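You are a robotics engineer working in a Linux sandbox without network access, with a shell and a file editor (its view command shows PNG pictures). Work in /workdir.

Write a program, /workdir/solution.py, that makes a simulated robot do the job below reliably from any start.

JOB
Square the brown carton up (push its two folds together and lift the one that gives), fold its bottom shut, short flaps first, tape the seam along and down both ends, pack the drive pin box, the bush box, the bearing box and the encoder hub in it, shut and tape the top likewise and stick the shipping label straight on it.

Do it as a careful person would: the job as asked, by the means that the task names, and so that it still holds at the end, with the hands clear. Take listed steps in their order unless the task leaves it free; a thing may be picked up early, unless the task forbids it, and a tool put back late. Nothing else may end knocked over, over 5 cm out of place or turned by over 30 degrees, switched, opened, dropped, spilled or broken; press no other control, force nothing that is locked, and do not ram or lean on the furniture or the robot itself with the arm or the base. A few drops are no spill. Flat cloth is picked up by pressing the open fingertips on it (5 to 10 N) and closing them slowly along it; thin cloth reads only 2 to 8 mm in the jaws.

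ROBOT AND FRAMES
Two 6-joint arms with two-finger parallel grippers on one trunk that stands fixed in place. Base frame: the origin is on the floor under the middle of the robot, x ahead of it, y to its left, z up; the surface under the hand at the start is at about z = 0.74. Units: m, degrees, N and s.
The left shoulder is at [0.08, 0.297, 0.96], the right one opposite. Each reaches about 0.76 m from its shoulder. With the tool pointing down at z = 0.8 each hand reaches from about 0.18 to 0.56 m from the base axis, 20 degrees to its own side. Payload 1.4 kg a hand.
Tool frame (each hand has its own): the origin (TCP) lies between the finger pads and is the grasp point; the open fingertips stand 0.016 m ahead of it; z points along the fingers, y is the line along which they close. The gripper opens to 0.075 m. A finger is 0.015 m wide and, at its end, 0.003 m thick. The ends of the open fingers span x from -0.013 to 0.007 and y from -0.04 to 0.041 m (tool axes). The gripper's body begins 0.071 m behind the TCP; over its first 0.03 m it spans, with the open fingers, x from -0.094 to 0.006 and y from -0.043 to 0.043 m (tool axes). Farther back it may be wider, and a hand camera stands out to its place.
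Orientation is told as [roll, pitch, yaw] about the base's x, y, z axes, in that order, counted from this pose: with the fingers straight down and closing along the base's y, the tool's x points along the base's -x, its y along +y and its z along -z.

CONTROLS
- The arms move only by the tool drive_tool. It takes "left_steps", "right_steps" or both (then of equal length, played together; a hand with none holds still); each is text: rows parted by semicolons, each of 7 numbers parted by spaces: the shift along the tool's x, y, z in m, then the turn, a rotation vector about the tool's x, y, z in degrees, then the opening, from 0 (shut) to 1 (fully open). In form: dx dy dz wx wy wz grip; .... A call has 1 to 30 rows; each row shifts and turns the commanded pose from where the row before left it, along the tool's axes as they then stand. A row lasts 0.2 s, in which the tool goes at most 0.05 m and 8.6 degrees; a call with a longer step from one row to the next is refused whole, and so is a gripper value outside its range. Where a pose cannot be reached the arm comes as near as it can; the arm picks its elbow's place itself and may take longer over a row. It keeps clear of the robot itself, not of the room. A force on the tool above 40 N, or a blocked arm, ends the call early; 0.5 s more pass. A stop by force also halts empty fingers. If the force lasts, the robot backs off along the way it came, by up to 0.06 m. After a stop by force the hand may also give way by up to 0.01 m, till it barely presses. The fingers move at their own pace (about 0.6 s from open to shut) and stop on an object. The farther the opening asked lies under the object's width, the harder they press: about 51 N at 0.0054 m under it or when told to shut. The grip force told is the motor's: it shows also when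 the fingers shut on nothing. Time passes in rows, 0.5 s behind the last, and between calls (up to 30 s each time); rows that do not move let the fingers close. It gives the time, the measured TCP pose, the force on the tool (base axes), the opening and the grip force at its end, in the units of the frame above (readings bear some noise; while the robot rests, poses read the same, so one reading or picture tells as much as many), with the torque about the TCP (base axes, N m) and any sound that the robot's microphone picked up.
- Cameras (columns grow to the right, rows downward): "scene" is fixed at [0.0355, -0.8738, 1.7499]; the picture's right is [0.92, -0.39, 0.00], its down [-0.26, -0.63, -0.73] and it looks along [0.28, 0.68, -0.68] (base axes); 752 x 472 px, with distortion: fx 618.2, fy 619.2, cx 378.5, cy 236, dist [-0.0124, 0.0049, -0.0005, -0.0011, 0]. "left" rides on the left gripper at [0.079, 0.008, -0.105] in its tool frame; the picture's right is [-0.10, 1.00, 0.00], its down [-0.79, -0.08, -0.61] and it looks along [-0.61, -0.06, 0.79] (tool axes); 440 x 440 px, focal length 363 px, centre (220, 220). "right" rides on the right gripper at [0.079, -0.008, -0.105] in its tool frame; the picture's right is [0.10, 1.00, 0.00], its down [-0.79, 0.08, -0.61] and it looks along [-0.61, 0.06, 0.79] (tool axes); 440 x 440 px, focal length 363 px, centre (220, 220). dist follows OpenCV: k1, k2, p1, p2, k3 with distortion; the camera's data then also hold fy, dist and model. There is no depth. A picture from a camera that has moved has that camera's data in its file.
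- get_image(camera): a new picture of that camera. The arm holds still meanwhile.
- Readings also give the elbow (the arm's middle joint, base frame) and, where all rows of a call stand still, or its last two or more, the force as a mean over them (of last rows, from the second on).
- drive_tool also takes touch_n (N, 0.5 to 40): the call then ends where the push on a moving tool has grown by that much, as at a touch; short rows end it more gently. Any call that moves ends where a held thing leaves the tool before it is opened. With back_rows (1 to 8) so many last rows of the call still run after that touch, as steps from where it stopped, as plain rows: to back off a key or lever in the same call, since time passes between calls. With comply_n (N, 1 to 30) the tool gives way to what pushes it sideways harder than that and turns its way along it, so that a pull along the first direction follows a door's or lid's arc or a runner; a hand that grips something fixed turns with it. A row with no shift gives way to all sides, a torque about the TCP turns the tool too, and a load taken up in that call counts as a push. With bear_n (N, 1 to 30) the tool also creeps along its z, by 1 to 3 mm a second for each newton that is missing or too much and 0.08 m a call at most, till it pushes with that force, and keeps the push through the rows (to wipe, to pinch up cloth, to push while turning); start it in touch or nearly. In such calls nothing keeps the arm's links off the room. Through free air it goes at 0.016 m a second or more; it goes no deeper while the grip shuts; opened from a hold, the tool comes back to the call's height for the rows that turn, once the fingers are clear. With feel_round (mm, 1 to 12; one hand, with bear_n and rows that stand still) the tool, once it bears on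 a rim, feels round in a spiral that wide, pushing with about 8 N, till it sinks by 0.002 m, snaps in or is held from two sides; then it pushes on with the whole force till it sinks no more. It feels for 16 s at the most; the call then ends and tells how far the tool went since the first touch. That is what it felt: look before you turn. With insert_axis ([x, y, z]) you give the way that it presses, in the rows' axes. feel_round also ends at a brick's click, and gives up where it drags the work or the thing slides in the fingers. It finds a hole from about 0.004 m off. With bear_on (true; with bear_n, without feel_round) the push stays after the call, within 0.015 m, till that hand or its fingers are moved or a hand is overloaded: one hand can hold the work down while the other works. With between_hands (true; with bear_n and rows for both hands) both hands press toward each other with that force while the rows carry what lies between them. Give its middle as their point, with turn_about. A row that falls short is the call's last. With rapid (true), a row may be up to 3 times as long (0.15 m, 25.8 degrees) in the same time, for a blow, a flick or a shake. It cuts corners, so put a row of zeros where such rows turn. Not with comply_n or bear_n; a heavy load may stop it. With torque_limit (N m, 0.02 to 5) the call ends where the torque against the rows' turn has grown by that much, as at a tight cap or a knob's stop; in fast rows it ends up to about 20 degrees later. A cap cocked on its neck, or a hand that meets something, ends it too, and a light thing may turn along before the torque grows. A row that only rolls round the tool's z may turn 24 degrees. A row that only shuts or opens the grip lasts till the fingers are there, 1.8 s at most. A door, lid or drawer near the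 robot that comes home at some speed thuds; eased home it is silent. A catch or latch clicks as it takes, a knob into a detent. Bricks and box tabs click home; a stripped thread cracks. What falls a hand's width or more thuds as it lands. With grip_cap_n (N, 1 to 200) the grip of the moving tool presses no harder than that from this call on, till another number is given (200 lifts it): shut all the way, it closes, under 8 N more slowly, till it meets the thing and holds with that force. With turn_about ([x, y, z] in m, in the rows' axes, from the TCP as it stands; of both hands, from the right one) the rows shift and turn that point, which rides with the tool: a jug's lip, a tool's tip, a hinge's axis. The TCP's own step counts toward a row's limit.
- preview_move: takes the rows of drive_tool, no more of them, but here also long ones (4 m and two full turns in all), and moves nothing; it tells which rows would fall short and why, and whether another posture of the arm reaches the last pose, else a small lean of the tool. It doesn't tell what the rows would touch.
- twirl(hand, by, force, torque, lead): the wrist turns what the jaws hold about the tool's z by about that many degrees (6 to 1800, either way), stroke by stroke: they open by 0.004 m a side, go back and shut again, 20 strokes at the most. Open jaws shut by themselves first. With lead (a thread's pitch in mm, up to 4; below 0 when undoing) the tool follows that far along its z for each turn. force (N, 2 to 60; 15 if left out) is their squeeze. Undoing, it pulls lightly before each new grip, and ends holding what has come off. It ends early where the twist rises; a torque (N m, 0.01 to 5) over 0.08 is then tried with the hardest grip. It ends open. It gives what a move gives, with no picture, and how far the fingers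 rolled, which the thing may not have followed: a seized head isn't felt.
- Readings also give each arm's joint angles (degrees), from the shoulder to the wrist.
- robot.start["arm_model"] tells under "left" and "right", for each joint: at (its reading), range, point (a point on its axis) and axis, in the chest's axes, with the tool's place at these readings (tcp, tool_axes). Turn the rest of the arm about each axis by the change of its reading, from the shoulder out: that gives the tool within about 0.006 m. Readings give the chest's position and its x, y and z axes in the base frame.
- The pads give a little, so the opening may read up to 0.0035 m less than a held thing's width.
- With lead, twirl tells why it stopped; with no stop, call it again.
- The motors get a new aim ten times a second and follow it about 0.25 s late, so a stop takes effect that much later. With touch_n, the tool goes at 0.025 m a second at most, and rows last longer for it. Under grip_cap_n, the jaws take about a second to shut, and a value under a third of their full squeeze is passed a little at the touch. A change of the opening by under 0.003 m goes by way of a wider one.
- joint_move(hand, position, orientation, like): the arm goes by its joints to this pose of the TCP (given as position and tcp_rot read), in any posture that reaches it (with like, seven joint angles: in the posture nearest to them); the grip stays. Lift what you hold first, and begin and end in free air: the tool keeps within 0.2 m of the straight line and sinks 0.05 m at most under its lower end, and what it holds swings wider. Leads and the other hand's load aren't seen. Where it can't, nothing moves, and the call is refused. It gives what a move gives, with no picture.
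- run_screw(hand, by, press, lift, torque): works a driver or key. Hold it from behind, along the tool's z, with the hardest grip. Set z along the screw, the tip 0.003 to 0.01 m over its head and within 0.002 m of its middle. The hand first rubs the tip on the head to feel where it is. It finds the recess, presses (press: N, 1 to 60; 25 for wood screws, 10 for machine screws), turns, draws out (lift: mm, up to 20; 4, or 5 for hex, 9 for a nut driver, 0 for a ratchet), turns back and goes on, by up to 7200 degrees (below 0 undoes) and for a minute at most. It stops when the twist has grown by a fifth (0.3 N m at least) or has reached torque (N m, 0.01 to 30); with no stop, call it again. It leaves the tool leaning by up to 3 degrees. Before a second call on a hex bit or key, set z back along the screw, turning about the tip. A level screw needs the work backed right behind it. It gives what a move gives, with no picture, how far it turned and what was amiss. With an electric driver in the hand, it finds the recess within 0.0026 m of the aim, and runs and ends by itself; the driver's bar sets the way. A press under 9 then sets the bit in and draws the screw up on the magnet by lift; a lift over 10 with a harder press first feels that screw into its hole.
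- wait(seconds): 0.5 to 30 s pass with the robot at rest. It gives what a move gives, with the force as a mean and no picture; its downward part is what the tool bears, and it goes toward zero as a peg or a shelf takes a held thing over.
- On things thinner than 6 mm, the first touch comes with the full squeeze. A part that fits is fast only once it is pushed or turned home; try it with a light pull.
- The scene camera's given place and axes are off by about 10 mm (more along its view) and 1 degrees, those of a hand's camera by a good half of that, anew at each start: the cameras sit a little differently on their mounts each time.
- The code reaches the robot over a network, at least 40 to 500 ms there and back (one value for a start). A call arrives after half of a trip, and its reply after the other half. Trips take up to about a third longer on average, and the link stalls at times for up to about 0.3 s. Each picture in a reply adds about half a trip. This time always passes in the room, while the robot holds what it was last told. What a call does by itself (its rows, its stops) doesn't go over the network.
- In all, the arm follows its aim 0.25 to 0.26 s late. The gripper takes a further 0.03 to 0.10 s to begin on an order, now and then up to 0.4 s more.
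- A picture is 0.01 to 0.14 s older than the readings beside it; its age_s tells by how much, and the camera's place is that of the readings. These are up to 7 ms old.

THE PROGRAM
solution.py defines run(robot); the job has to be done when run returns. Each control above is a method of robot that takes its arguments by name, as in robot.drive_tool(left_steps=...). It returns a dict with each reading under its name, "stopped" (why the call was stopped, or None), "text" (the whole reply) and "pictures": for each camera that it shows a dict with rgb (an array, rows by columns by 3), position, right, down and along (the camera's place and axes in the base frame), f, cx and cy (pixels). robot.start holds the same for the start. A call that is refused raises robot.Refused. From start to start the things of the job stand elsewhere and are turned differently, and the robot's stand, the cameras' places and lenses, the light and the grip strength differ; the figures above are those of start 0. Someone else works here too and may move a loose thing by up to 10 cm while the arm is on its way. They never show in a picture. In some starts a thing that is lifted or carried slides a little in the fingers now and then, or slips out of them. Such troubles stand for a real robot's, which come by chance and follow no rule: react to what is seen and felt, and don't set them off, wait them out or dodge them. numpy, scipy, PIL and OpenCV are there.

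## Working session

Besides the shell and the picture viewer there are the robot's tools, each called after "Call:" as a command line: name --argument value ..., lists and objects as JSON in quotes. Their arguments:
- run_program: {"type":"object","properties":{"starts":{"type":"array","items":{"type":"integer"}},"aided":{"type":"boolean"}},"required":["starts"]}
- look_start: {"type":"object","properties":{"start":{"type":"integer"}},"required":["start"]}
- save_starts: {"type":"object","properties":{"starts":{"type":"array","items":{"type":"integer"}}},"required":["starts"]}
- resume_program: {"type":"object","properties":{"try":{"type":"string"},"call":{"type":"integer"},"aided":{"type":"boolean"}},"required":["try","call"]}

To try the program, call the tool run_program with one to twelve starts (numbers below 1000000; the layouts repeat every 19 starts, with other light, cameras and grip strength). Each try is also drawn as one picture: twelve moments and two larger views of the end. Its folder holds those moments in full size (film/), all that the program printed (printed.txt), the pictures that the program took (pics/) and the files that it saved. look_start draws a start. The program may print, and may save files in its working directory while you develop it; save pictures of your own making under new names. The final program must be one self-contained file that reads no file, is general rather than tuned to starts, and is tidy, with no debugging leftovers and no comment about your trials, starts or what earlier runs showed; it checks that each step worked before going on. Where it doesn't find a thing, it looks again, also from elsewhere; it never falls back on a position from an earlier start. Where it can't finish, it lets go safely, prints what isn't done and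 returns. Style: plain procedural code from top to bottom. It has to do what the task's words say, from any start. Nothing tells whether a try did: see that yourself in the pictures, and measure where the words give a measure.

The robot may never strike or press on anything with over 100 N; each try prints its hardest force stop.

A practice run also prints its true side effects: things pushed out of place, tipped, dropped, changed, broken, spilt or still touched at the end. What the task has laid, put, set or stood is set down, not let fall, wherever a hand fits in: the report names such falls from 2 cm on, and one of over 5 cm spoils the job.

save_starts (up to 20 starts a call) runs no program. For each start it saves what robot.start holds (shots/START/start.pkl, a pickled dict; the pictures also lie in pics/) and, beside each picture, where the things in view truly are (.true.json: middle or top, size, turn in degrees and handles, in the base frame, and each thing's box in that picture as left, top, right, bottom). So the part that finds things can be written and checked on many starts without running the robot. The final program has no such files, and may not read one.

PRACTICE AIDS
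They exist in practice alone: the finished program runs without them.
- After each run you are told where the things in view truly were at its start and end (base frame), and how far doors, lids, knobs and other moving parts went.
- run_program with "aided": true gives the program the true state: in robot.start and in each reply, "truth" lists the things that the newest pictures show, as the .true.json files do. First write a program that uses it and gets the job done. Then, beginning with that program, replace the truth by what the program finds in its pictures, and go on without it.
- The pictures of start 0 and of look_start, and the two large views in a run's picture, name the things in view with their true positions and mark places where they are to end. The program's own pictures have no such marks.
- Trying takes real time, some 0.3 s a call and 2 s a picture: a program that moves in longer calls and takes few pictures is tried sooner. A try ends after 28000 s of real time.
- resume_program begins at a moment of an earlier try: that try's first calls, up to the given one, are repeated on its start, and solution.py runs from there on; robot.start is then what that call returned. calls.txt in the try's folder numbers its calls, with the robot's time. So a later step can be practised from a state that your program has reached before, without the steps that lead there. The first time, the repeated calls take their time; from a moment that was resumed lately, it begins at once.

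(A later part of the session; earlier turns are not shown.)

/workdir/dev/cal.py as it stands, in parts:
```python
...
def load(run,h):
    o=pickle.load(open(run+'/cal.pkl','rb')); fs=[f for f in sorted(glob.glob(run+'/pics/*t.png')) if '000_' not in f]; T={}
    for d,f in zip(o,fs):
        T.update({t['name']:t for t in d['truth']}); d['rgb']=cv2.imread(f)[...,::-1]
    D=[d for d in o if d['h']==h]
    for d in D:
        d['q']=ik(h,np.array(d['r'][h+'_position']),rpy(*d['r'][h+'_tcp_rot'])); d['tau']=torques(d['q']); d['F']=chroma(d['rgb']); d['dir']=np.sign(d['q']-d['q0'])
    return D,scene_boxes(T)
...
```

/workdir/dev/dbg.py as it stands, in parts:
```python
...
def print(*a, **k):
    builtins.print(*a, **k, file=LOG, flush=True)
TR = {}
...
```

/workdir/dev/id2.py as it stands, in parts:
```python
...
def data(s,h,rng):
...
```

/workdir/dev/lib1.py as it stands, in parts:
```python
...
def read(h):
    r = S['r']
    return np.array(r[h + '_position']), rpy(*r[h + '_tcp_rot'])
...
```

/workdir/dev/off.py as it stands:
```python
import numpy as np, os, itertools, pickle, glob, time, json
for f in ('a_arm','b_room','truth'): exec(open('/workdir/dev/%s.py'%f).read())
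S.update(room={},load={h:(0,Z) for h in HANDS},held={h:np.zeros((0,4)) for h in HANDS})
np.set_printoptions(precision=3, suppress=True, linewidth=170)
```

Call:
run_program --starts '[0,1,2,3,4,5,6,7,8,9]' --aided true

```text
start 0: the program ran to its end; ended at 39 s after 28 calls; force stops 0; side effects: none; picture: runs/042_start0/film.png
truly, at the start (base frame, m): brown carton middle [0.345, -0.048, 0.742], turned -71.0 degrees; drive pin box middle [0.302, 0.175, 0.755], turned -6.0 degrees; brown carton inside top [0.303, -0.063, 0.828], turned -71.0 degrees; bush box middle [0.252, 0.314, 0.755], turned -110.0 degrees; bearing box middle [0.332, 0.352, 0.75], turned -7.0 degrees; encoder hub middle [0.418, 0.201, 0.753], turned -116.0 degrees; shipping label middle [0.508, 0.146, 0.815], turned -85.0 degrees; brown carton left bottom flap middle [0.249, -0.045, 0.749], turned to 0.0 degrees (shut 90.0, open 0.0); brown carton left wall middle [0.334, -0.015, 0.749], turned to 2.0 degrees (shut 90.0, open 0.0); brown carton front bottom flap middle [0.257, -0.079, 0.742], turned to 0.0 degrees (shut 90.0, open 0.0); brown carton left top flap middle [0.419, 0.014, 0.749], turned to 0.0 degrees (shut 90.0, open 0.0); brown carton front top flap middle [0.434, -0.017, 0.742], turned to 0.0 degrees (shut 90.0, open 0.0); brown carton back bottom flap middle [0.313, -0.24, 0.752], turned to 0.0 degrees (shut 90.0, open 0.0); brown carton back wall middle [0.401, -0.209, 0.752], turned to 178.0 degrees (shut 90.0, open 0.0); label feeder middle [0.533, 0.148, 0.777], turned -85.0 degrees; brown carton right bottom flap middle [0.328, -0.272, 0.745], turned to -0.0 degrees (shut 90.0, open 0.0)
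truly, at the end (base frame, m): brown carton inside top [0.303, -0.063, 0.828], turned -71.0 degrees; bush box middle [0.252, 0.314, 0.755], turned -110.0 degrees; bearing box middle [0.332, 0.352, 0.75], turned -7.0 degrees; encoder hub middle [0.418, 0.201, 0.753], turned -116.0 degrees; shipping label middle [0.508, 0.146, 0.815], turned -85.0 degrees; red tape gun middle [0.392, -0.431, 0.769], turned 23.0 degrees; label feeder middle [0.533, 0.148, 0.777], turned -85.0 degrees; brown carton right bottom flap middle [0.328, -0.272, 0.745], turned to -0.0 degrees (shut 90.0, open 0.0); brown carton left top flap middle [0.419, 0.014, 0.749], turned to 0.0 degrees (shut 90.0, open 0.0); brown carton back bottom flap middle [0.313, -0.24, 0.752], turned to 0.0 degrees (shut 90.0, open 0.0); brown carton back wall middle [0.401, -0.209, 0.752], turned to 178.0 degrees (shut 90.0, open 0.0); brown carton left wall middle [0.334, -0.015, 0.749], turned to 2.0 degrees (shut 90.0, open 0.0); brown carton back top flap middle [0.49, -0.178, 0.752], turned to 0.0 degrees (shut 90.0, open 0.0); brown carton left bottom flap middle [0.249, -0.045, 0.749], turned to 0.0 degrees (shut 90.0, open 0.0); leaflet middle [0.689, -0.194, 0.873], turned -90.0 degrees; brown carton front bottom flap middle [0.257, -0.079, 0.742], turned to 0.0 degrees (shut 90.0, open 0.0)
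truly, parts that move: brown carton left bottom flap turns from 90 (shut) to 0 (open) degrees: 0 at the start, 0 to 0 on the way, 0 at the end; brown carton left wall turns from 90 (shut) to 0 (open) degrees: 2 at the start, 2 to 2 on the way, 2 at the end; brown carton front bottom flap turns from 90 (shut) to 0 (open) degrees: 0 at the start, 0 to 0 on the way, 0 at the end; brown carton left top flap turns from 90 (shut) to 0 (open) degrees: 0 at the start, 0 to 0 on the way, 0 at the end; brown carton front top flap turns from 90 (shut) to 0 (open) degrees: 0 at the start, 0 to 0 on the way, 0 at the end; brown carton back bottom flap turns from 90 (shut) to 0 (open) degrees: 0 at the start, 0 to 0 on the way, 0 at the end; brown carton back wall turns from 90 (shut) to 0 (open) degrees: 178 at the start, 178 to 178 on the way, 178 at the end; brown carton right bottom flap turns from 90 (shut) to 0 (open) degrees: -0 at the start, -0 to -0 on the way, -0 at the end

start 1: the program ran to its end; ended at 42 s after 28 calls; force stops 0; side effects: none; picture: runs/042_start1/film.png
truly, at the start (base frame, m): brown carton middle [0.339, -0.113, 0.742], turned -86.0 degrees; drive pin box middle [0.28, 0.28, 0.755], turned -60.0 degrees; brown carton inside top [0.295, -0.116, 0.828], turned -86.0 degrees; bush box middle [0.232, 0.178, 0.755], turned -13.0 degrees; bearing box middle [0.343, 0.168, 0.75], turned -177.0 degrees; encoder hub middle [0.298, 0.072, 0.753], turned 71.0 degrees; shipping label middle [0.482, 0.074, 0.815], turned -103.0 degrees; brown carton left bottom flap middle [0.247, -0.084, 0.749], turned to 0.0 degrees (shut 90.0, open 0.0); brown carton front bottom flap middle [0.245, -0.12, 0.742], turned to 0.0 degrees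 (shut 90.0, open 0.0); brown carton left wall middle [0.337, -0.078, 0.749], turned to 2.0 degrees (shut 90.0, open 0.0); brown carton left top flap middle [0.426, -0.072, 0.749], turned to 0.0 degrees (shut 90.0, open 0.0); label feeder middle [0.508, 0.068, 0.777], turned -103.0 degrees; brown carton front top flap middle [0.433, -0.107, 0.742], turned to 0.0 degrees (shut 90.0, open 0.0); brown carton back bottom flap middle [0.257, -0.289, 0.752], turned to 0.0 degrees (shut 90.0, open 0.0); brown carton back wall middle [0.35, -0.283, 0.752], turned to 178.0 degrees (shut 90.0, open 0.0); brown carton right bottom flap middle [0.263, -0.324, 0.745], turned to -0.0 degrees (shut 90.0, open 0.0)
truly, at the end (base frame, m): brown carton inside top [0.295, -0.116, 0.828], turned -86.0 degrees; bush box middle [0.232, 0.178, 0.755], turned -13.0 degrees; encoder hub middle [0.298, 0.072, 0.753], turned 71.0 degrees; shipping label middle [0.482, 0.074, 0.815], turned -103.0 degrees; red tape gun middle [0.361, -0.5, 0.769], turned 4.0 degrees; label feeder middle [0.508, 0.068, 0.777], turned -103.0 degrees; brown carton left top flap middle [0.426, -0.072, 0.749], turned to 0.0 degrees (shut 90.0, open 0.0); brown carton right wall middle [0.353, -0.318, 0.745], turned to 2.0 degrees (shut 90.0, open 0.0); brown carton right bottom flap middle [0.263, -0.324, 0.745], turned to -0.0 degrees (shut 90.0, open 0.0); brown carton right top flap middle [0.443, -0.312, 0.745], turned to -0.0 degrees (shut 90.0, open 0.0); brown carton back wall middle [0.35, -0.283, 0.752], turned to 178.0 degrees (shut 90.0, open 0.0); brown carton front top flap middle [0.433, -0.107, 0.742], turned to 0.0 degrees (shut 90.0, open 0.0); brown carton left wall middle [0.337, -0.078, 0.749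], turned to 2.0 degrees (shut 90.0, open 0.0); brown carton back bottom flap middle [0.257, -0.289, 0.752], turned to 0.0 degrees (shut 90.0, open 0.0); brown carton back top flap middle [0.444, -0.276, 0.752], turned to 0.0 degrees (shut 90.0, open 0.0); brown carton left bottom flap middle [0.247, -0.084, 0.749], turned to 0.0 degrees (shut 90.0, open 0.0)
truly, parts that move: brown carton left bottom flap turns from 90 (shut) to 0 (open) degrees: 0 at the start, 0 to 0 on the way, 0 at the end; brown carton front bottom flap turns from 90 (shut) to 0 (open) degrees: 0 at the start, 0 to 0 on the way, 0 at the end; brown carton left wall turns from 90 (shut) to 0 (open) degrees: 2 at the start, 2 to 2 on the way, 2 at the end; brown carton left top flap turns from 90 (shut) to 0 (open) degrees: 0 at the start, 0 to 0 on the way, 0 at the end; brown carton front top flap turns from 90 (shut) to 0 (open) degrees: 0 at the start, 0 to 0 on the way, 0 at the end; brown carton back bottom flap turns from 90 (shut) to 0 (open) degrees: 0 at the start, 0 to 0 on the way, 0 at the end; brown carton back wall turns from 90 (shut) to 0 (open) degrees: 178 at the start, 178 to 178 on the way, 178 at the end; brown carton right bottom flap turns from 90 (shut) to 0 (open) degrees: -0 at the start, -0 to -0 on the way, -0 at the end

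start 2: the program ran to its end; ended at 34 s after 28 calls; force stops 0; side effects: none; picture: runs/042_start2/film.png
truly, at the start (base frame, m): brown carton middle [0.375, -0.115, 0.742], turned -90.0 degrees; drive pin box middle [0.365, 0.185, 0.755], turned -93.0 degrees; brown carton inside top [0.33, -0.115, 0.828], turned -90.0 degrees; bush box middle [0.272, 0.239, 0.755], turned -76.0 degrees; bearing box middle [0.265, 0.133, 0.75], turned 45.0 degrees; encoder hub middle [0.307, 0.041, 0.753], turned 57.0 degrees; shipping label middle [0.49, 0.13, 0.815], turned -90.0 degrees; brown carton left wall middle [0.375, -0.08, 0.749], turned to 2.0 degrees (shut 90.0, open 0.0); brown carton front bottom flap middle [0.281, -0.115, 0.742], turned to 0.0 degrees (shut 90.0, open 0.0); brown carton left bottom flap middle [0.285, -0.08, 0.749], turned to 0.0 degrees (shut 90.0, open 0.0); brown carton back wall middle [0.375, -0.285, 0.752], turned to 178.0 degrees (shut 90.0, open 0.0); brown carton front top flap middle [0.469, -0.115, 0.742], turned to 0.0 degrees (shut 90.0, open 0.0); brown carton left top flap middle [0.465, -0.08, 0.749], turned to 0.0 degrees (shut 90.0, open 0.0); brown carton back bottom flap middle [0.281, -0.285, 0.752], turned to 0.0 degrees (shut 90.0, open 0.0); brown carton back top flap middle [0.469, -0.285, 0.752], turned to 0.0 degrees (shut 90.0, open 0.0); brown carton right wall middle [0.375, -0.32, 0.745], turned to 2.0 degrees (shut 90.0, open 0.0)
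truly, at the end (base frame, m): drive pin box middle [0.365, 0.185, 0.755], turned -93.0 degrees; brown carton inside top [0.33, -0.115, 0.828], turned -90.0 degrees; bush box middle [0.272, 0.239, 0.755], turned -76.0 degrees; bearing box middle [0.265, 0.133, 0.75], turned 45.0 degrees; encoder hub middle [0.307, 0.041, 0.753], turned 57.0 degrees; shipping label middle [0.49, 0.13, 0.815], turned -90.0 degrees; red tape gun middle [0.394, -0.513, 0.769], turned 5.0 degrees; label feeder middle [0.516, 0.13, 0.777], turned -90.0 degrees; brown carton right wall middle [0.375, -0.32, 0.745], turned to 2.0 degrees (shut 90.0, open 0.0); brown carton right bottom flap middle [0.285, -0.32, 0.745], turned to -0.0 degrees (shut 90.0, open 0.0); brown carton left top flap middle [0.465, -0.08, 0.749], turned to 0.0 degrees (shut 90.0, open 0.0); brown carton back wall middle [0.375, -0.285, 0.752], turned to 178.0 degrees (shut 90.0, open 0.0); brown carton back top flap middle [0.469, -0.285, 0.752], turned to 0.0 degrees (shut 90.0, open 0.0); brown carton left wall middle [0.375, -0.08, 0.749], turned to 2.0 degrees (shut 90.0, open 0.0); brown carton back bottom flap middle [0.281, -0.285, 0.752], turned to 0.0 degrees (shut 90.0, open 0.0); brown carton front top flap middle [0.469, -0.115, 0.742], turned to 0.0 degrees (shut 90.0, open 0.0)
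truly, parts that move: brown carton left wall turns from 90 (shut) to 0 (open) degrees: 2 at the start, 2 to 2 on the way, 2 at the end; brown carton front bottom flap turns from 90 (shut) to 0 (open) degrees: 0 at the start, 0 to 0 on the way, 0 at the end; brown carton left bottom flap turns from 90 (shut) to 0 (open) degrees: 0 at the start, 0 to 0 on the way, 0 at the end; brown carton back wall turns from 90 (shut) to 0 (open) degrees: 178 at the start, 178 to 178 on the way, 178 at the end; brown carton front top flap turns from 90 (shut) to 0 (open) degrees: 0 at the start, 0 to 0 on the way, 0 at the end; brown carton left top flap turns from 90 (shut) to 0 (open) degrees: 0 at the start, 0 to 0 on the way, 0 at the end; brown carton back bottom flap turns from 90 (shut) to 0 (open) degrees: 0 at the start, 0 to 0 on the way, 0 at the end; brown carton back top flap turns from 90 (shut) to 0 (open) degrees: 0 at the start, 0 to 0 on the way, 0 at the end

start 3: the program ran to its end; ended at 31 s after 28 calls; force stops 0; side effects: none; picture: runs/042_start3/film.png
truly, at the start (base frame, m): drive pin box middle [0.607, 0.274, 0.755], turned 180.0 degrees; brown carton inside top [0.43, -0.065, 0.828], turned -90.0 degrees; bush box middle [0.414, 0.202, 0.755], turned 102.0 degrees; bearing box middle [0.325, 0.144, 0.75], turned -97.0 degrees; encoder hub middle [0.513, 0.11, 0.753], turned 0.0 degrees; shipping label middle [0.59, 0.18, 0.815], turned -90.0 degrees; brown carton front bottom flap middle [0.381, -0.065, 0.742], turned to 0.0 degrees (shut 90.0, open 0.0); brown carton left bottom flap middle [0.385, -0.03, 0.749], turned to 0.0 degrees (shut 90.0, open 0.0); brown carton back bottom flap middle [0.381, -0.235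, 0.752], turned to 0.0 degrees (shut 90.0, open 0.0); brown carton left wall middle [0.475, -0.03, 0.749], turned to 2.0 degrees (shut 90.0, open 0.0); brown carton right bottom flap middle [0.385, -0.27, 0.745], turned to -0.0 degrees (shut 90.0, open 0.0); brown carton back wall middle [0.475, -0.235, 0.752], turned to 178.0 degrees (shut 90.0, open 0.0); brown carton right wall middle [0.475, -0.27, 0.745], turned to 2.0 degrees (shut 90.0, open 0.0); brown carton left top flap middle [0.565, -0.03, 0.749], turned to 0.0 degrees (shut 90.0, open 0.0); brown carton front top flap middle [0.569, -0.065, 0.742], turned to 0.0 degrees (shut 90.0, open 0.0); brown carton back top flap middle [0.569, -0.235, 0.752], turned to 0.0 degrees (shut 90.0, open 0.0)
truly, at the end (base frame, m): bush box middle [0.414, 0.202, 0.755], turned 102.0 degrees; encoder hub middle [0.513, 0.11, 0.753], turned 0.0 degrees; shipping label middle [0.59, 0.18, 0.815], turned -90.0 degrees; red tape gun middle [0.494, -0.463, 0.769], turned 5.0 degrees; label feeder middle [0.616, 0.18, 0.777], turned -90.0 degrees; brown carton right wall middle [0.475, -0.27, 0.745], turned to 2.0 degrees (shut 90.0, open 0.0); brown carton right bottom flap middle [0.385, -0.27, 0.745], turned to -0.0 degrees (shut 90.0, open 0.0); brown carton left top flap middle [0.565, -0.03, 0.749], turned to 0.0 degrees (shut 90.0, open 0.0); brown carton back wall middle [0.475, -0.235, 0.752], turned to 178.0 degrees (shut 90.0, open 0.0); brown carton back top flap middle [0.569, -0.235, 0.752], turned to 0.0 degrees (shut 90.0, open 0.0); brown carton back bottom flap middle [0.381, -0.235, 0.752], turned to 0.0 degrees (shut 90.0, open 0.0); brown carton front top flap middle [0.569, -0.065, 0.742], turned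 to 0.0 degrees (shut 90.0, open 0.0); brown carton left bottom flap middle [0.385, -0.03, 0.749], turned to 0.0 degrees (shut 90.0, open 0.0); brown carton front bottom flap middle [0.381, -0.065, 0.742], turned to 0.0 degrees (shut 90.0, open 0.0); leaflet middle [0.844, -0.18, 0.873], turned -90.0 degrees
truly, parts that move: brown carton front bottom flap turns from 90 (shut) to 0 (open) degrees: 0 at the start, 0 to 0 on the way, 0 at the end; brown carton left bottom flap turns from 90 (shut) to 0 (open) degrees: 0 at the start, 0 to 0 on the way, 0 at the end; brown carton back bottom flap turns from 90 (shut) to 0 (open) degrees: 0 at the start, 0 to 0 on the way, 0 at the end; brown carton left wall turns from 90 (shut) to 0 (open) degrees: 2 at the start, 2 to 2 on the way, 2 at the end; brown carton right bottom flap turns from 90 (shut) to 0 (open) degrees: -0 at the start, -0 to -0 on the way, -0 at the end; brown carton back wall turns from 90 (shut) to 0 (open) degrees: 178 at the start, 178 to 178 on the way, 178 at the end; brown carton right wall turns from 90 (shut) to 0 (open) degrees: 2 at the start, 2 to 2 on the way, 2 at the end; brown carton left top flap turns from 90 (shut) to 0 (open) degrees: 0 at the start, 0 to 0 on the way, 0 at the end

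start 4: the program ran to its end; ended at 31 s after 28 calls; force stops 0; side effects: none; picture: runs/042_start4/film.png
truly, at the start (base frame, m): brown carton middle [0.344, -0.111, 0.742], turned -66.0 degrees; brown carton inside top [0.304, -0.13, 0.828], turned -66.0 degrees; bush box middle [0.284, 0.253, 0.755], turned 103.0 degrees; bearing box middle [0.275, 0.072, 0.75], turned -91.0 degrees; encoder hub middle [0.351, 0.078, 0.753], turned -77.0 degrees; shipping label middle [0.513, 0.1, 0.815], turned -117.0 degrees; brown carton left bottom flap middle [0.248, -0.116, 0.749], turned to 0.0 degrees (shut 90.0, open 0.0); brown carton left wall middle [0.33, -0.079, 0.749], turned to 2.0 degrees (shut 90.0, open 0.0); brown carton front bottom flap middle [0.259, -0.15, 0.742], turned to 0.0 degrees (shut 90.0, open 0.0); brown carton left top flap middle [0.412, -0.042, 0.749], turned to 0.0 degrees (shut 90.0, open 0.0); brown carton front top flap middle [0.43, -0.072, 0.742], turned to 0.0 degrees (shut 90.0, open 0.0); brown carton back wall middle [0.415, -0.266, 0.752], turned to 178.0 degrees (shut 90.0, open 0.0); brown carton back bottom flap middle [0.329, -0.305, 0.752], turned to 0.0 degrees (shut 90.0, open 0.0); brown carton back top flap middle [0.5, -0.227, 0.752], turned to 0.0 degrees (shut 90.0, open 0.0); label feeder middle [0.536, 0.089, 0.777], turned -117.0 degrees
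truly, at the end (base frame, m): drive pin box middle [0.375, 0.173, 0.755], turned -114.0 degrees; brown carton inside top [0.304, -0.13, 0.828], turned -66.0 degrees; bush box middle [0.284, 0.253, 0.755], turned 103.0 degrees; bearing box middle [0.275, 0.072, 0.75], turned -91.0 degrees; encoder hub middle [0.351, 0.078, 0.753], turned -77.0 degrees; shipping label middle [0.513, 0.1, 0.815], turned -117.0 degrees; red tape gun middle [0.486, -0.525, 0.769], turned 1.0 degrees; label feeder middle [0.536, 0.089, 0.777], turned -117.0 degrees; brown carton left top flap middle [0.412, -0.042, 0.749], turned to 0.0 degrees (shut 90.0, open 0.0); brown carton left wall middle [0.33, -0.079, 0.749], turned to 2.0 degrees (shut 90.0, open 0.0); brown carton back bottom flap middle [0.329, -0.305, 0.752], turned to 0.0 degrees (shut 90.0, open 0.0); brown carton back wall middle [0.415, -0.266, 0.752], turned to 178.0 degrees (shut 90.0, open 0.0); brown carton back top flap middle [0.5, -0.227, 0.752], turned to 0.0 degrees (shut 90.0, open 0.0); leaflet middle [0.753, -0.152, 0.873], turned -93.0 degrees; brown carton left bottom flap middle [0.248, -0.116, 0.749], turned to 0.0 degrees (shut 90.0, open 0.0); brown carton front bottom flap middle [0.259, -0.15, 0.742], turned to 0.0 degrees (shut 90.0, open 0.0)
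truly, parts that move: brown carton left bottom flap turns from 90 (shut) to 0 (open) degrees: 0 at the start, 0 to 0 on the way, 0 at the end; brown carton left wall turns from 90 (shut) to 0 (open) degrees: 2 at the start, 2 to 2 on the way, 2 at the end; brown carton front bottom flap turns from 90 (shut) to 0 (open) degrees: 0 at the start, 0 to 0 on the way, 0 at the end; brown carton left top flap turns from 90 (shut) to 0 (open) degrees: 0 at the start, 0 to 0 on the way, 0 at the end; brown carton front top flap turns from 90 (shut) to 0 (open) degrees: 0 at the start, 0 to 0 on the way, 0 at the end; brown carton back wall turns from 90 (shut) to 0 (open) degrees: 178 at the start, 178 to 178 on the way, 178 at the end; brown carton back bottom flap turns from 90 (shut) to 0 (open) degrees: 0 at the start, 0 to 0 on the way, 0 at the end; brown carton back top flap turns from 90 (shut) to 0 (open) degrees: 0 at the start, 0 to 0 on the way, 0 at the end

start 5: the program ran to its end; ended at 38 s after 28 calls; force stops 0; side effects: none; picture: runs/042_start5/film.png
truly, at the start (base frame, m): brown carton middle [0.35, -0.175, 0.742], turned -102.0 degrees; drive pin box middle [0.429, 0.171, 0.755], turned -9.0 degrees; brown carton inside top [0.306, -0.166, 0.828], turned -102.0 degrees; bush box middle [0.339, 0.25, 0.755], turned -75.0 degrees; bearing box middle [0.237, 0.02, 0.75], turned -173.0 degrees; encoder hub middle [0.315, 0.025, 0.753], turned 169.0 degrees; shipping label middle [0.522, 0.033, 0.815], turned -60.0 degrees; brown carton left bottom flap middle [0.27, -0.122, 0.749], turned to 0.0 degrees (shut 90.0, open 0.0); brown carton left wall middle [0.357, -0.141, 0.749], turned to 2.0 degrees (shut 90.0,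 open 0.0); brown carton front bottom flap middle [0.258, -0.155, 0.742], turned to 0.0 degrees (shut 90.0, open 0.0); brown carton left top flap middle [0.445, -0.16, 0.749], turned to 0.0 degrees (shut 90.0, open 0.0); brown carton front top flap middle [0.442, -0.195, 0.742], turned to 0.0 degrees (shut 90.0, open 0.0); label feeder middle [0.545, 0.046, 0.777], turned -60.0 degrees; brown carton back bottom flap middle [0.222, -0.321, 0.752], turned to 0.0 degrees (shut 90.0, open 0.0); brown carton back wall middle [0.314, -0.341, 0.752], turned to 178.0 degrees (shut 90.0, open 0.0); brown carton right bottom flap middle [0.219, -0.356, 0.745], turned to -0.0 degrees (shut 90.0, open 0.0)
truly, at the end (base frame, m): brown carton inside top [0.306, -0.166, 0.828], turned -102.0 degrees; bush box middle [0.339, 0.25, 0.755], turned -75.0 degrees; bearing box middle [0.237, 0.02, 0.75], turned -173.0 degrees; encoder hub middle [0.315, 0.025, 0.753], turned 169.0 degrees; shipping label middle [0.522, 0.033, 0.815], turned -60.0 degrees; red tape gun middle [0.412, -0.59, 0.769], turned -5.0 degrees; label feeder middle [0.545, 0.046, 0.777], turned -60.0 degrees; brown carton right top flap middle [0.395, -0.394, 0.745], turned to -0.0 degrees (shut 90.0, open 0.0); brown carton left top flap middle [0.445, -0.16, 0.749], turned to 0.0 degrees (shut 90.0, open 0.0); brown carton back top flap middle [0.406, -0.361, 0.752], turned to 0.0 degrees (shut 90.0, open 0.0); brown carton right wall middle [0.307, -0.376, 0.745], turned to 2.0 degrees (shut 90.0, open 0.0); brown carton left wall middle [0.357, -0.141, 0.749], turned to 2.0 degrees (shut 90.0, open 0.0); brown carton front top flap middle [0.442, -0.195, 0.742], turned to 0.0 degrees (shut 90.0, open 0.0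); brown carton back wall middle [0.314, -0.341, 0.752], turned to 178.0 degrees (shut 90.0, open 0.0); brown carton right bottom flap middle [0.219, -0.356, 0.745], turned to -0.0 degrees (shut 90.0, open 0.0); brown carton left bottom flap middle [0.27, -0.122, 0.749], turned to 0.0 degrees (shut 90.0, open 0.0)
truly, parts that move: brown carton left bottom flap turns from 90 (shut) to 0 (open) degrees: 0 at the start, 0 to 0 on the way, 0 at the end; brown carton left wall turns from 90 (shut) to 0 (open) degrees: 2 at the start, 2 to 2 on the way, 2 at the end; brown carton front bottom flap turns from 90 (shut) to 0 (open) degrees: 0 at the start, 0 to 0 on the way, 0 at the end; brown carton left top flap turns from 90 (shut) to 0 (open) degrees: 0 at the start, 0 to 0 on the way, 0 at the end; brown carton front top flap turns from 90 (shut) to 0 (open) degrees: 0 at the start, 0 to 0 on the way, 0 at the end; brown carton back bottom flap turns from 90 (shut) to 0 (open) degrees: 0 at the start, 0 to 0 on the way, 0 at the end; brown carton back wall turns from 90 (shut) to 0 (open) degrees: 178 at the start, 178 to 178 on the way, 178 at the end; brown carton right bottom flap turns from 90 (shut) to 0 (open) degrees: -0 at the start, -0 to -0 on the way, -0 at the end

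start 6: the program ran to its end; ended at 31 s after 28 calls; force stops 0; side effects: none; picture: runs/042_start6/film.png
truly, at the start (base frame, m): brown carton middle [0.384, -0.249, 0.742], turned -76.0 degrees; drive pin box middle [0.391, 0.137, 0.755], turned 16.0 degrees; brown carton inside top [0.341, -0.259, 0.828], turned -76.0 degrees; bush box middle [0.267, 0.161, 0.755], turned 57.0 degrees; bearing box middle [0.271, -0.069, 0.75], turned -14.0 degrees; encoder hub middle [0.421, -0.03, 0.753], turned 110.0 degrees; shipping label middle [0.521, 0.003, 0.815], turned -106.0 degrees; brown carton left bottom flap middle [0.289, -0.236, 0.749], turned to 0.0 degrees (shut 90.0, open 0.0); brown carton left wall middle [0.376, -0.215, 0.749], turned to 2.0 degrees (shut 90.0, open 0.0); brown carton front bottom flap middle [0.293, -0.271, 0.742], turned to 0.0 degrees (shut 90.0, open 0.0); brown carton left top flap middle [0.463, -0.193, 0.749], turned to 0.0 degrees (shut 90.0, open 0.0); brown carton front top flap middle [0.475, -0.227, 0.742], turned to 0.0 degrees (shut 90.0, open 0.0); brown carton back bottom flap middle [0.333, -0.436, 0.752], turned to 0.0 degrees (shut 90.0, open 0.0); brown carton back wall middle [0.424, -0.414, 0.752], turned to 178.0 degrees (shut 90.0, open 0.0); brown carton right bottom flap middle [0.345, -0.469, 0.745], turned to -0.0 degrees (shut 90.0, open 0.0); brown carton back top flap middle [0.516, -0.392, 0.752], turned to 0.0 degrees (shut 90.0, open 0.0)
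truly, at the end (base frame, m): drive pin box middle [0.391, 0.137, 0.755], turned 16.0 degrees; brown carton inside top [0.341, -0.259, 0.828], turned -76.0 degrees; bush box middle [0.267, 0.161, 0.755], turned 57.0 degrees; bearing box middle [0.271, -0.069, 0.75], turned -14.0 degrees; encoder hub middle [0.421, -0.03, 0.753], turned 110.0 degrees; shipping label middle [0.521, 0.003, 0.815], turned -106.0 degrees; red tape gun middle [0.435, -0.6, 0.769], turned 14.0 degrees; label feeder middle [0.546, -0.004, 0.777], turned -106.0 degrees; brown carton right bottom flap middle [0.345, -0.469, 0.745], turned to -0.0 degrees (shut 90.0, open 0.0); brown carton back wall middle [0.424, -0.414, 0.752], turned to 178.0 degrees (shut 90.0, open 0.0); brown carton back bottom flap middle [0.333, -0.436, 0.752], turned to 0.0 degrees (shut 90.0, open 0.0); brown carton left top flap middle [0.463, -0.193, 0.749], turned to 0.0 degrees (shut 90.0, open 0.0); brown carton back top flap middle [0.516, -0.392, 0.752], turned to 0.0 degrees (shut 90.0, open 0.0); brown carton front top flap middle [0.475, -0.227, 0.742], turned to 0.0 degrees (shut 90.0, open 0.0); brown carton left wall middle [0.376, -0.215, 0.749], turned to 2.0 degrees (shut 90.0, open 0.0); brown carton left bottom flap middle [0.289, -0.236, 0.749], turned to 0.0 degrees (shut 90.0, open 0.0)
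truly, parts that move: brown carton left bottom flap turns from 90 (shut) to 0 (open) degrees: 0 at the start, 0 to 0 on the way, 0 at the end; brown carton left wall turns from 90 (shut) to 0 (open) degrees: 2 at the start, 2 to 2 on the way, 2 at the end; brown carton front bottom flap turns from 90 (shut) to 0 (open) degrees: 0 at the start, 0 to 0 on the way, 0 at the end; brown carton left top flap turns from 90 (shut) to 0 (open) degrees: 0 at the start, 0 to 0 on the way, 0 at the end; brown carton front top flap turns from 90 (shut) to 0 (open) degrees: 0 at the start, 0 to 0 on the way, 0 at the end; brown carton back bottom flap turns from 90 (shut) to 0 (open) degrees: 0 at the start, 0 to 0 on the way, 0 at the end; brown carton back wall turns from 90 (shut) to 0 (open) degrees: 178 at the start, 178 to 178 on the way, 178 at the end; brown carton right bottom flap turns from 90 (shut) to 0 (open) degrees: -0 at the start, -0 to -0 on the way, -0 at the end

start 7: the program ran to its end; ended at 32 s after 28 calls; force stops 0; side effects: none; picture: runs/042_start7/film.png
truly, at the start (base frame, m): brown carton middle [0.335, -0.154, 0.742], turned -101.0 degrees; drive pin box middle [0.315, 0.097, 0.755], turned -18.0 degrees; brown carton inside top [0.291, -0.145, 0.828], turned -101.0 degrees; bush box middle [0.307, 0.213, 0.755], turned -120.0 degrees; bearing box middle [0.194, 0.076, 0.75], turned -55.0 degrees; encoder hub middle [0.333, 0.313, 0.753], turned -102.0 degrees; shipping label middle [0.484, 0.08, 0.815], turned -97.0 degrees; brown carton left wall middle [0.342, -0.12, 0.749], turned to 2.0 degrees (shut 90.0, open 0.0); brown carton left bottom flap middle [0.254, -0.102, 0.749], turned to 0.0 degrees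 (shut 90.0, open 0.0); brown carton front bottom flap middle [0.243, -0.136, 0.742], turned to 0.0 degrees (shut 90.0, open 0.0); brown carton left top flap middle [0.43, -0.138, 0.749], turned to 0.0 degrees (shut 90.0, open 0.0); brown carton front top flap middle [0.427, -0.173, 0.742], turned to 0.0 degrees (shut 90.0, open 0.0); label feeder middle [0.51, 0.076, 0.777], turned -97.0 degrees; brown carton back wall middle [0.301, -0.321, 0.752], turned to 178.0 degrees (shut 90.0, open 0.0); brown carton back bottom flap middle [0.209, -0.302, 0.752], turned to 0.0 degrees (shut 90.0, open 0.0); brown carton back top flap middle [0.393, -0.34, 0.752], turned to 0.0 degrees (shut 90.0, open 0.0)
truly, at the end (base frame, m): drive pin box middle [0.315, 0.097, 0.755], turned -18.0 degrees; bush box middle [0.307, 0.213, 0.755], turned -120.0 degrees; encoder hub middle [0.333, 0.313, 0.753], turned -102.0 degrees; shipping label middle [0.484, 0.08, 0.815], turned -97.0 degrees; red tape gun middle [0.331, -0.544, 0.769], turned 14.0 degrees; label feeder middle [0.51, 0.076, 0.777], turned -97.0 degrees; brown carton right top flap middle [0.382, -0.373, 0.745], turned to -0.0 degrees (shut 90.0, open 0.0); brown carton right wall middle [0.294, -0.355, 0.745], turned to 2.0 degrees (shut 90.0, open 0.0); brown carton back top flap middle [0.393, -0.34, 0.752], turned to 0.0 degrees (shut 90.0, open 0.0); brown carton back wall middle [0.301, -0.321, 0.752], turned to 178.0 degrees (shut 90.0, open 0.0); brown carton left top flap middle [0.43, -0.138, 0.749], turned to 0.0 degrees (shut 90.0, open 0.0); brown carton right bottom flap middle [0.206, -0.337, 0.745], turned to -0.0 degrees (shut 90.0, open 0.0); brown carton left wall middle [0.342, -0.12, 0.749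], turned to 2.0 degrees (shut 90.0, open 0.0); brown carton back bottom flap middle [0.209, -0.302, 0.752], turned to 0.0 degrees (shut 90.0, open 0.0); brown carton front top flap middle [0.427, -0.173, 0.742], turned to 0.0 degrees (shut 90.0, open 0.0); brown carton left bottom flap middle [0.254, -0.102, 0.749], turned to 0.0 degrees (shut 90.0, open 0.0)
truly, parts that move: brown carton left wall turns from 90 (shut) to 0 (open) degrees: 2 at the start, 2 to 2 on the way, 2 at the end; brown carton left bottom flap turns from 90 (shut) to 0 (open) degrees: 0 at the start, 0 to 0 on the way, 0 at the end; brown carton front bottom flap turns from 90 (shut) to 0 (open) degrees: 0 at the start, 0 to 0 on the way, 0 at the end; brown carton left top flap turns from 90 (shut) to 0 (open) degrees: 0 at the start, 0 to 0 on the way, 0 at the end; brown carton front top flap turns from 90 (shut) to 0 (open) degrees: 0 at the start, 0 to 0 on the way, 0 at the end; brown carton back wall turns from 90 (shut) to 0 (open) degrees: 178 at the start, 178 to 178 on the way, 178 at the end; brown carton back bottom flap turns from 90 (shut) to 0 (open) degrees: 0 at the start, 0 to 0 on the way, 0 at the end; brown carton back top flap turns from 90 (shut) to 0 (open) degrees: 0 at the start, 0 to 0 on the way, 0 at the end

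start 8: the program ran to its end; ended at 41 s after 28 calls; force stops 0; side effects: none; picture: runs/042_start8/film.png
truly, at the start (base frame, m): brown carton middle [0.405, -0.19, 0.742], turned -88.0 degrees; drive pin box middle [0.339, 0.114, 0.755], turned 15.0 degrees; brown carton inside top [0.361, -0.192, 0.828], turned -88.0 degrees; bush box middle [0.243, 0.06, 0.755], turned -100.0 degrees; bearing box middle [0.299, 0.212, 0.75], turned -97.0 degrees; encoder hub middle [0.379, 0.036, 0.753], turned 172.0 degrees; shipping label middle [0.472, 0.165, 0.815], turned -98.0 degrees; brown carton front bottom flap middle [0.311, -0.194, 0.742], turned to 0.0 degrees (shut 90.0, open 0.0); brown carton left bottom flap middle [0.314, -0.159, 0.749], turned to 0.0 degrees (shut 90.0, open 0.0); brown carton left wall middle [0.404, -0.155, 0.749], turned to 2.0 degrees (shut 90.0, open 0.0); brown carton back bottom flap middle [0.318, -0.364, 0.752], turned to 0.0 degrees (shut 90.0, open 0.0); brown carton back wall middle [0.412, -0.36, 0.752], turned to 178.0 degrees (shut 90.0, open 0.0); brown carton left top flap middle [0.494, -0.152, 0.749], turned to 0.0 degrees (shut 90.0, open 0.0); brown carton front top flap middle [0.499, -0.187, 0.742], turned to 0.0 degrees (shut 90.0, open 0.0); brown carton right bottom flap middle [0.323, -0.399, 0.745], turned to -0.0 degrees (shut 90.0, open 0.0); brown carton right wall middle [0.413, -0.395, 0.745], turned to 2.0 degrees (shut 90.0, open 0.0)
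truly, at the end (base frame, m): drive pin box middle [0.339, 0.114, 0.755], turned 15.0 degrees; brown carton inside top [0.361, -0.192, 0.828], turned -88.0 degrees; bush box middle [0.243, 0.06, 0.755], turned -100.0 degrees; bearing box middle [0.299, 0.212, 0.75], turned -97.0 degrees; encoder hub middle [0.379, 0.036, 0.753], turned 172.0 degrees; shipping label middle [0.472, 0.165, 0.815], turned -98.0 degrees; red tape gun middle [0.383, -0.611, 0.769], turned 24.0 degrees; label feeder middle [0.498, 0.161, 0.777], turned -98.0 degrees; brown carton right wall middle [0.413, -0.395, 0.745], turned to 2.0 degrees (shut 90.0, open 0.0); brown carton right bottom flap middle [0.323, -0.399, 0.745], turned to -0.0 degrees (shut 90.0, open 0.0); brown carton back wall middle [0.412, -0.36, 0.752], turned to 178.0 degrees (shut 90.0, open 0.0); brown carton back bottom flap middle [0.318, -0.364, 0.752], turned to 0.0 degrees (shut 90.0, open 0.0); brown carton back top flap middle [0.506, -0.356, 0.752], turned to 0.0 degrees (shut 90.0, open 0.0); brown carton left top flap middle [0.494, -0.152, 0.749], turned to 0.0 degrees (shut 90.0, open 0.0); brown carton left wall middle [0.404, -0.155, 0.749], turned to 2.0 degrees (shut 90.0, open 0.0); brown carton front top flap middle [0.499, -0.187, 0.742], turned to 0.0 degrees (shut 90.0, open 0.0)
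truly, parts that move: brown carton front bottom flap turns from 90 (shut) to 0 (open) degrees: 0 at the start, 0 to 0 on the way, 0 at the end; brown carton left bottom flap turns from 90 (shut) to 0 (open) degrees: 0 at the start, 0 to 0 on the way, 0 at the end; brown carton left wall turns from 90 (shut) to 0 (open) degrees: 2 at the start, 2 to 2 on the way, 2 at the end; brown carton back bottom flap turns from 90 (shut) to 0 (open) degrees: 0 at the start, 0 to 0 on the way, 0 at the end; brown carton back wall turns from 90 (shut) to 0 (open) degrees: 178 at the start, 178 to 178 on the way, 178 at the end; brown carton left top flap turns from 90 (shut) to 0 (open) degrees: 0 at the start, 0 to 0 on the way, 0 at the end; brown carton front top flap turns from 90 (shut) to 0 (open) degrees: 0 at the start, 0 to 0 on the way, 0 at the end; brown carton right bottom flap turns from 90 (shut) to 0 (open) degrees: -0 at the start, -0 to -0 on the way, -0 at the end

start 9: the program ran to its end; ended at 27 s after 26 calls; force stops 0; side effects: none; picture: runs/042_start9/film.png
truly, at the start (base frame, m): brown carton middle [0.458, -0.188, 0.742], turned -72.0 degrees; drive pin box middle [0.495, 0.177, 0.755], turned 110.0 degrees; brown carton inside top [0.415, -0.202, 0.828], turned -72.0 degrees; bush box middle [0.348, 0.096, 0.755], turned 70.0 degrees; bearing box middle [0.334, -0.011, 0.75], turned 98.0 degrees; encoder hub middle [0.46, 0.035, 0.753], turned 165.0 degrees; shipping label middle [0.62, 0.073, 0.815], turned -113.0 degrees; brown carton left bottom flap middle [0.361, -0.183, 0.749], turned to 0.0 degrees (shut 90.0, open 0.0); brown carton front bottom flap middle [0.369, -0.217, 0.742], turned to 0.0 degrees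 (shut 90.0, open 0.0); brown carton left wall middle [0.446, -0.154, 0.749], turned to 2.0 degrees (shut 90.0, open 0.0); brown carton left top flap middle [0.532, -0.126, 0.749], turned to 0.0 degrees (shut 90.0, open 0.0); brown carton back bottom flap middle [0.422, -0.378, 0.752], turned to 0.0 degrees (shut 90.0, open 0.0); brown carton front top flap middle [0.547, -0.158, 0.742], turned to 0.0 degrees (shut 90.0, open 0.0); brown carton back wall middle [0.511, -0.349, 0.752], turned to 178.0 degrees (shut 90.0, open 0.0); brown carton right bottom flap middle [0.437, -0.411, 0.745], turned to -0.0 degrees (shut 90.0, open 0.0); brown carton right wall middle [0.522, -0.382, 0.745], turned to 2.0 degrees (shut 90.0, open 0.0)
truly, at the end (base frame, m): drive pin box middle [0.495, 0.177, 0.755], turned 110.0 degrees; bush box middle [0.348, 0.096, 0.755], turned 70.0 degrees; encoder hub middle [0.46, 0.035, 0.753], turned 165.0 degrees; shipping label middle [0.62, 0.073, 0.815], turned -113.0 degrees; red tape gun middle [0.546, -0.618, 0.769], turned -4.0 degrees; label feeder middle [0.644, 0.063, 0.777], turned -113.0 degrees; brown carton right bottom flap middle [0.437, -0.411, 0.745], turned to -0.0 degrees (shut 90.0, open 0.0); brown carton right wall middle [0.522, -0.382, 0.745], turned to 2.0 degrees (shut 90.0, open 0.0); brown carton back bottom flap middle [0.422, -0.378, 0.752], turned to 0.0 degrees (shut 90.0, open 0.0); brown carton back wall middle [0.511, -0.349, 0.752], turned to 178.0 degrees (shut 90.0, open 0.0); brown carton right top flap middle [0.608, -0.354, 0.745], turned to -0.0 degrees (shut 90.0, open 0.0); brown carton left top flap middle [0.532, -0.126, 0.749], turned to 0.0 degrees (shut 90.0, open 0.0); brown carton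 back top flap middle [0.6, -0.319, 0.752], turned to 0.0 degrees (shut 90.0, open 0.0); brown carton left wall middle [0.446, -0.154, 0.749], turned to 2.0 degrees (shut 90.0, open 0.0); brown carton front top flap middle [0.547, -0.158, 0.742], turned to 0.0 degrees (shut 90.0, open 0.0); leaflet middle [0.839, -0.384, 0.873], turned -90.0 degrees
truly, parts that move: brown carton left bottom flap turns from 90 (shut) to 0 (open) degrees: 0 at the start, 0 to 0 on the way, 0 at the end; brown carton front bottom flap turns from 90 (shut) to 0 (open) degrees: 0 at the start, 0 to 0 on the way, 0 at the end; brown carton left wall turns from 90 (shut) to 0 (open) degrees: 2 at the start, 2 to 2 on the way, 2 at the end; brown carton left top flap turns from 90 (shut) to 0 (open) degrees: 0 at the start, 0 to 0 on the way, 0 at the end; brown carton back bottom flap turns from 90 (shut) to 0 (open) degrees: 0 at the start, 0 to 0 on the way, 0 at the end; brown carton front top flap turns from 90 (shut) to 0 (open) degrees: 0 at the start, 0 to 0 on the way, 0 at the end; brown carton back wall turns from 90 (shut) to 0 (open) degrees: 178 at the start, 178 to 178 on the way, 178 at the end; brown carton right bottom flap turns from 90 (shut) to 0 (open) degrees: -0 at the start, -0 to -0 on the way, -0 at the end
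```

```bash
cd /workdir
cat > /tmp/s.py <<'E'
exec(open('/workdir/dev/off.py').read())
d=pickle.load(open('/workdir/runs/042_start0/data.pkl','rb')); print({k:v for k,v in d['TR'].get('leaflet',{}).items()}, d['TR']['red tape gun'], list(d['TR']))
ims=[]
for n in (0,5):
    d=pickle.load(open(f'/workdir/runs/042_start{n}/data.pkl','rb'))
    for r in d['pics']:
        if r['h']=='scene': continue
        ims.append(cv2.resize(r['pic']['rgb'][::-1,::-1,::-1],(220,220),interpolation=cv2.INTER_AREA))
    while len(ims)%7: ims.append(ims[0]*0)
cv2.imwrite('/workdir/v/a.png',np.vstack([np.hstack(ims[i:i+7]) for i in range(0,len(ims),7)]))
E
OMP_NUM_THREADS=1 timeout 200 python3 /tmp/s.py
```

```text
{'name': 'leaflet', 'centre': [0.689, -0.194, 0.873], 'size': [0.42, 0.193, 0.265], 'yaw': -90.0, 'tilt': 0, 'foot_top_z': [0.74, 1.005]} {'name': 'red tape gun', 'centre': [0.392, -0.431, 0.769], 'size': [0.307, 0.125, 0.058], 'yaw': 23.0, 'tilt': 0, 'foot_top_z': [0.74, 0.798], 'handles': [[0.312, -0.483, 0.769]]} ['brown carton', 'drive pin box', 'inside', 'bush box', 'bearing box', 'encoder hub', 'shipping label', 'left bottom flap', 'left wall', 'front bottom flap', 'left top flap', 'front top flap', 'back bottom flap', 'back wall', 'label feeder', 'right bottom flap', 'right wall', 'back top flap', 'right top flap', 'red tape gun', 'leaflet']
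```

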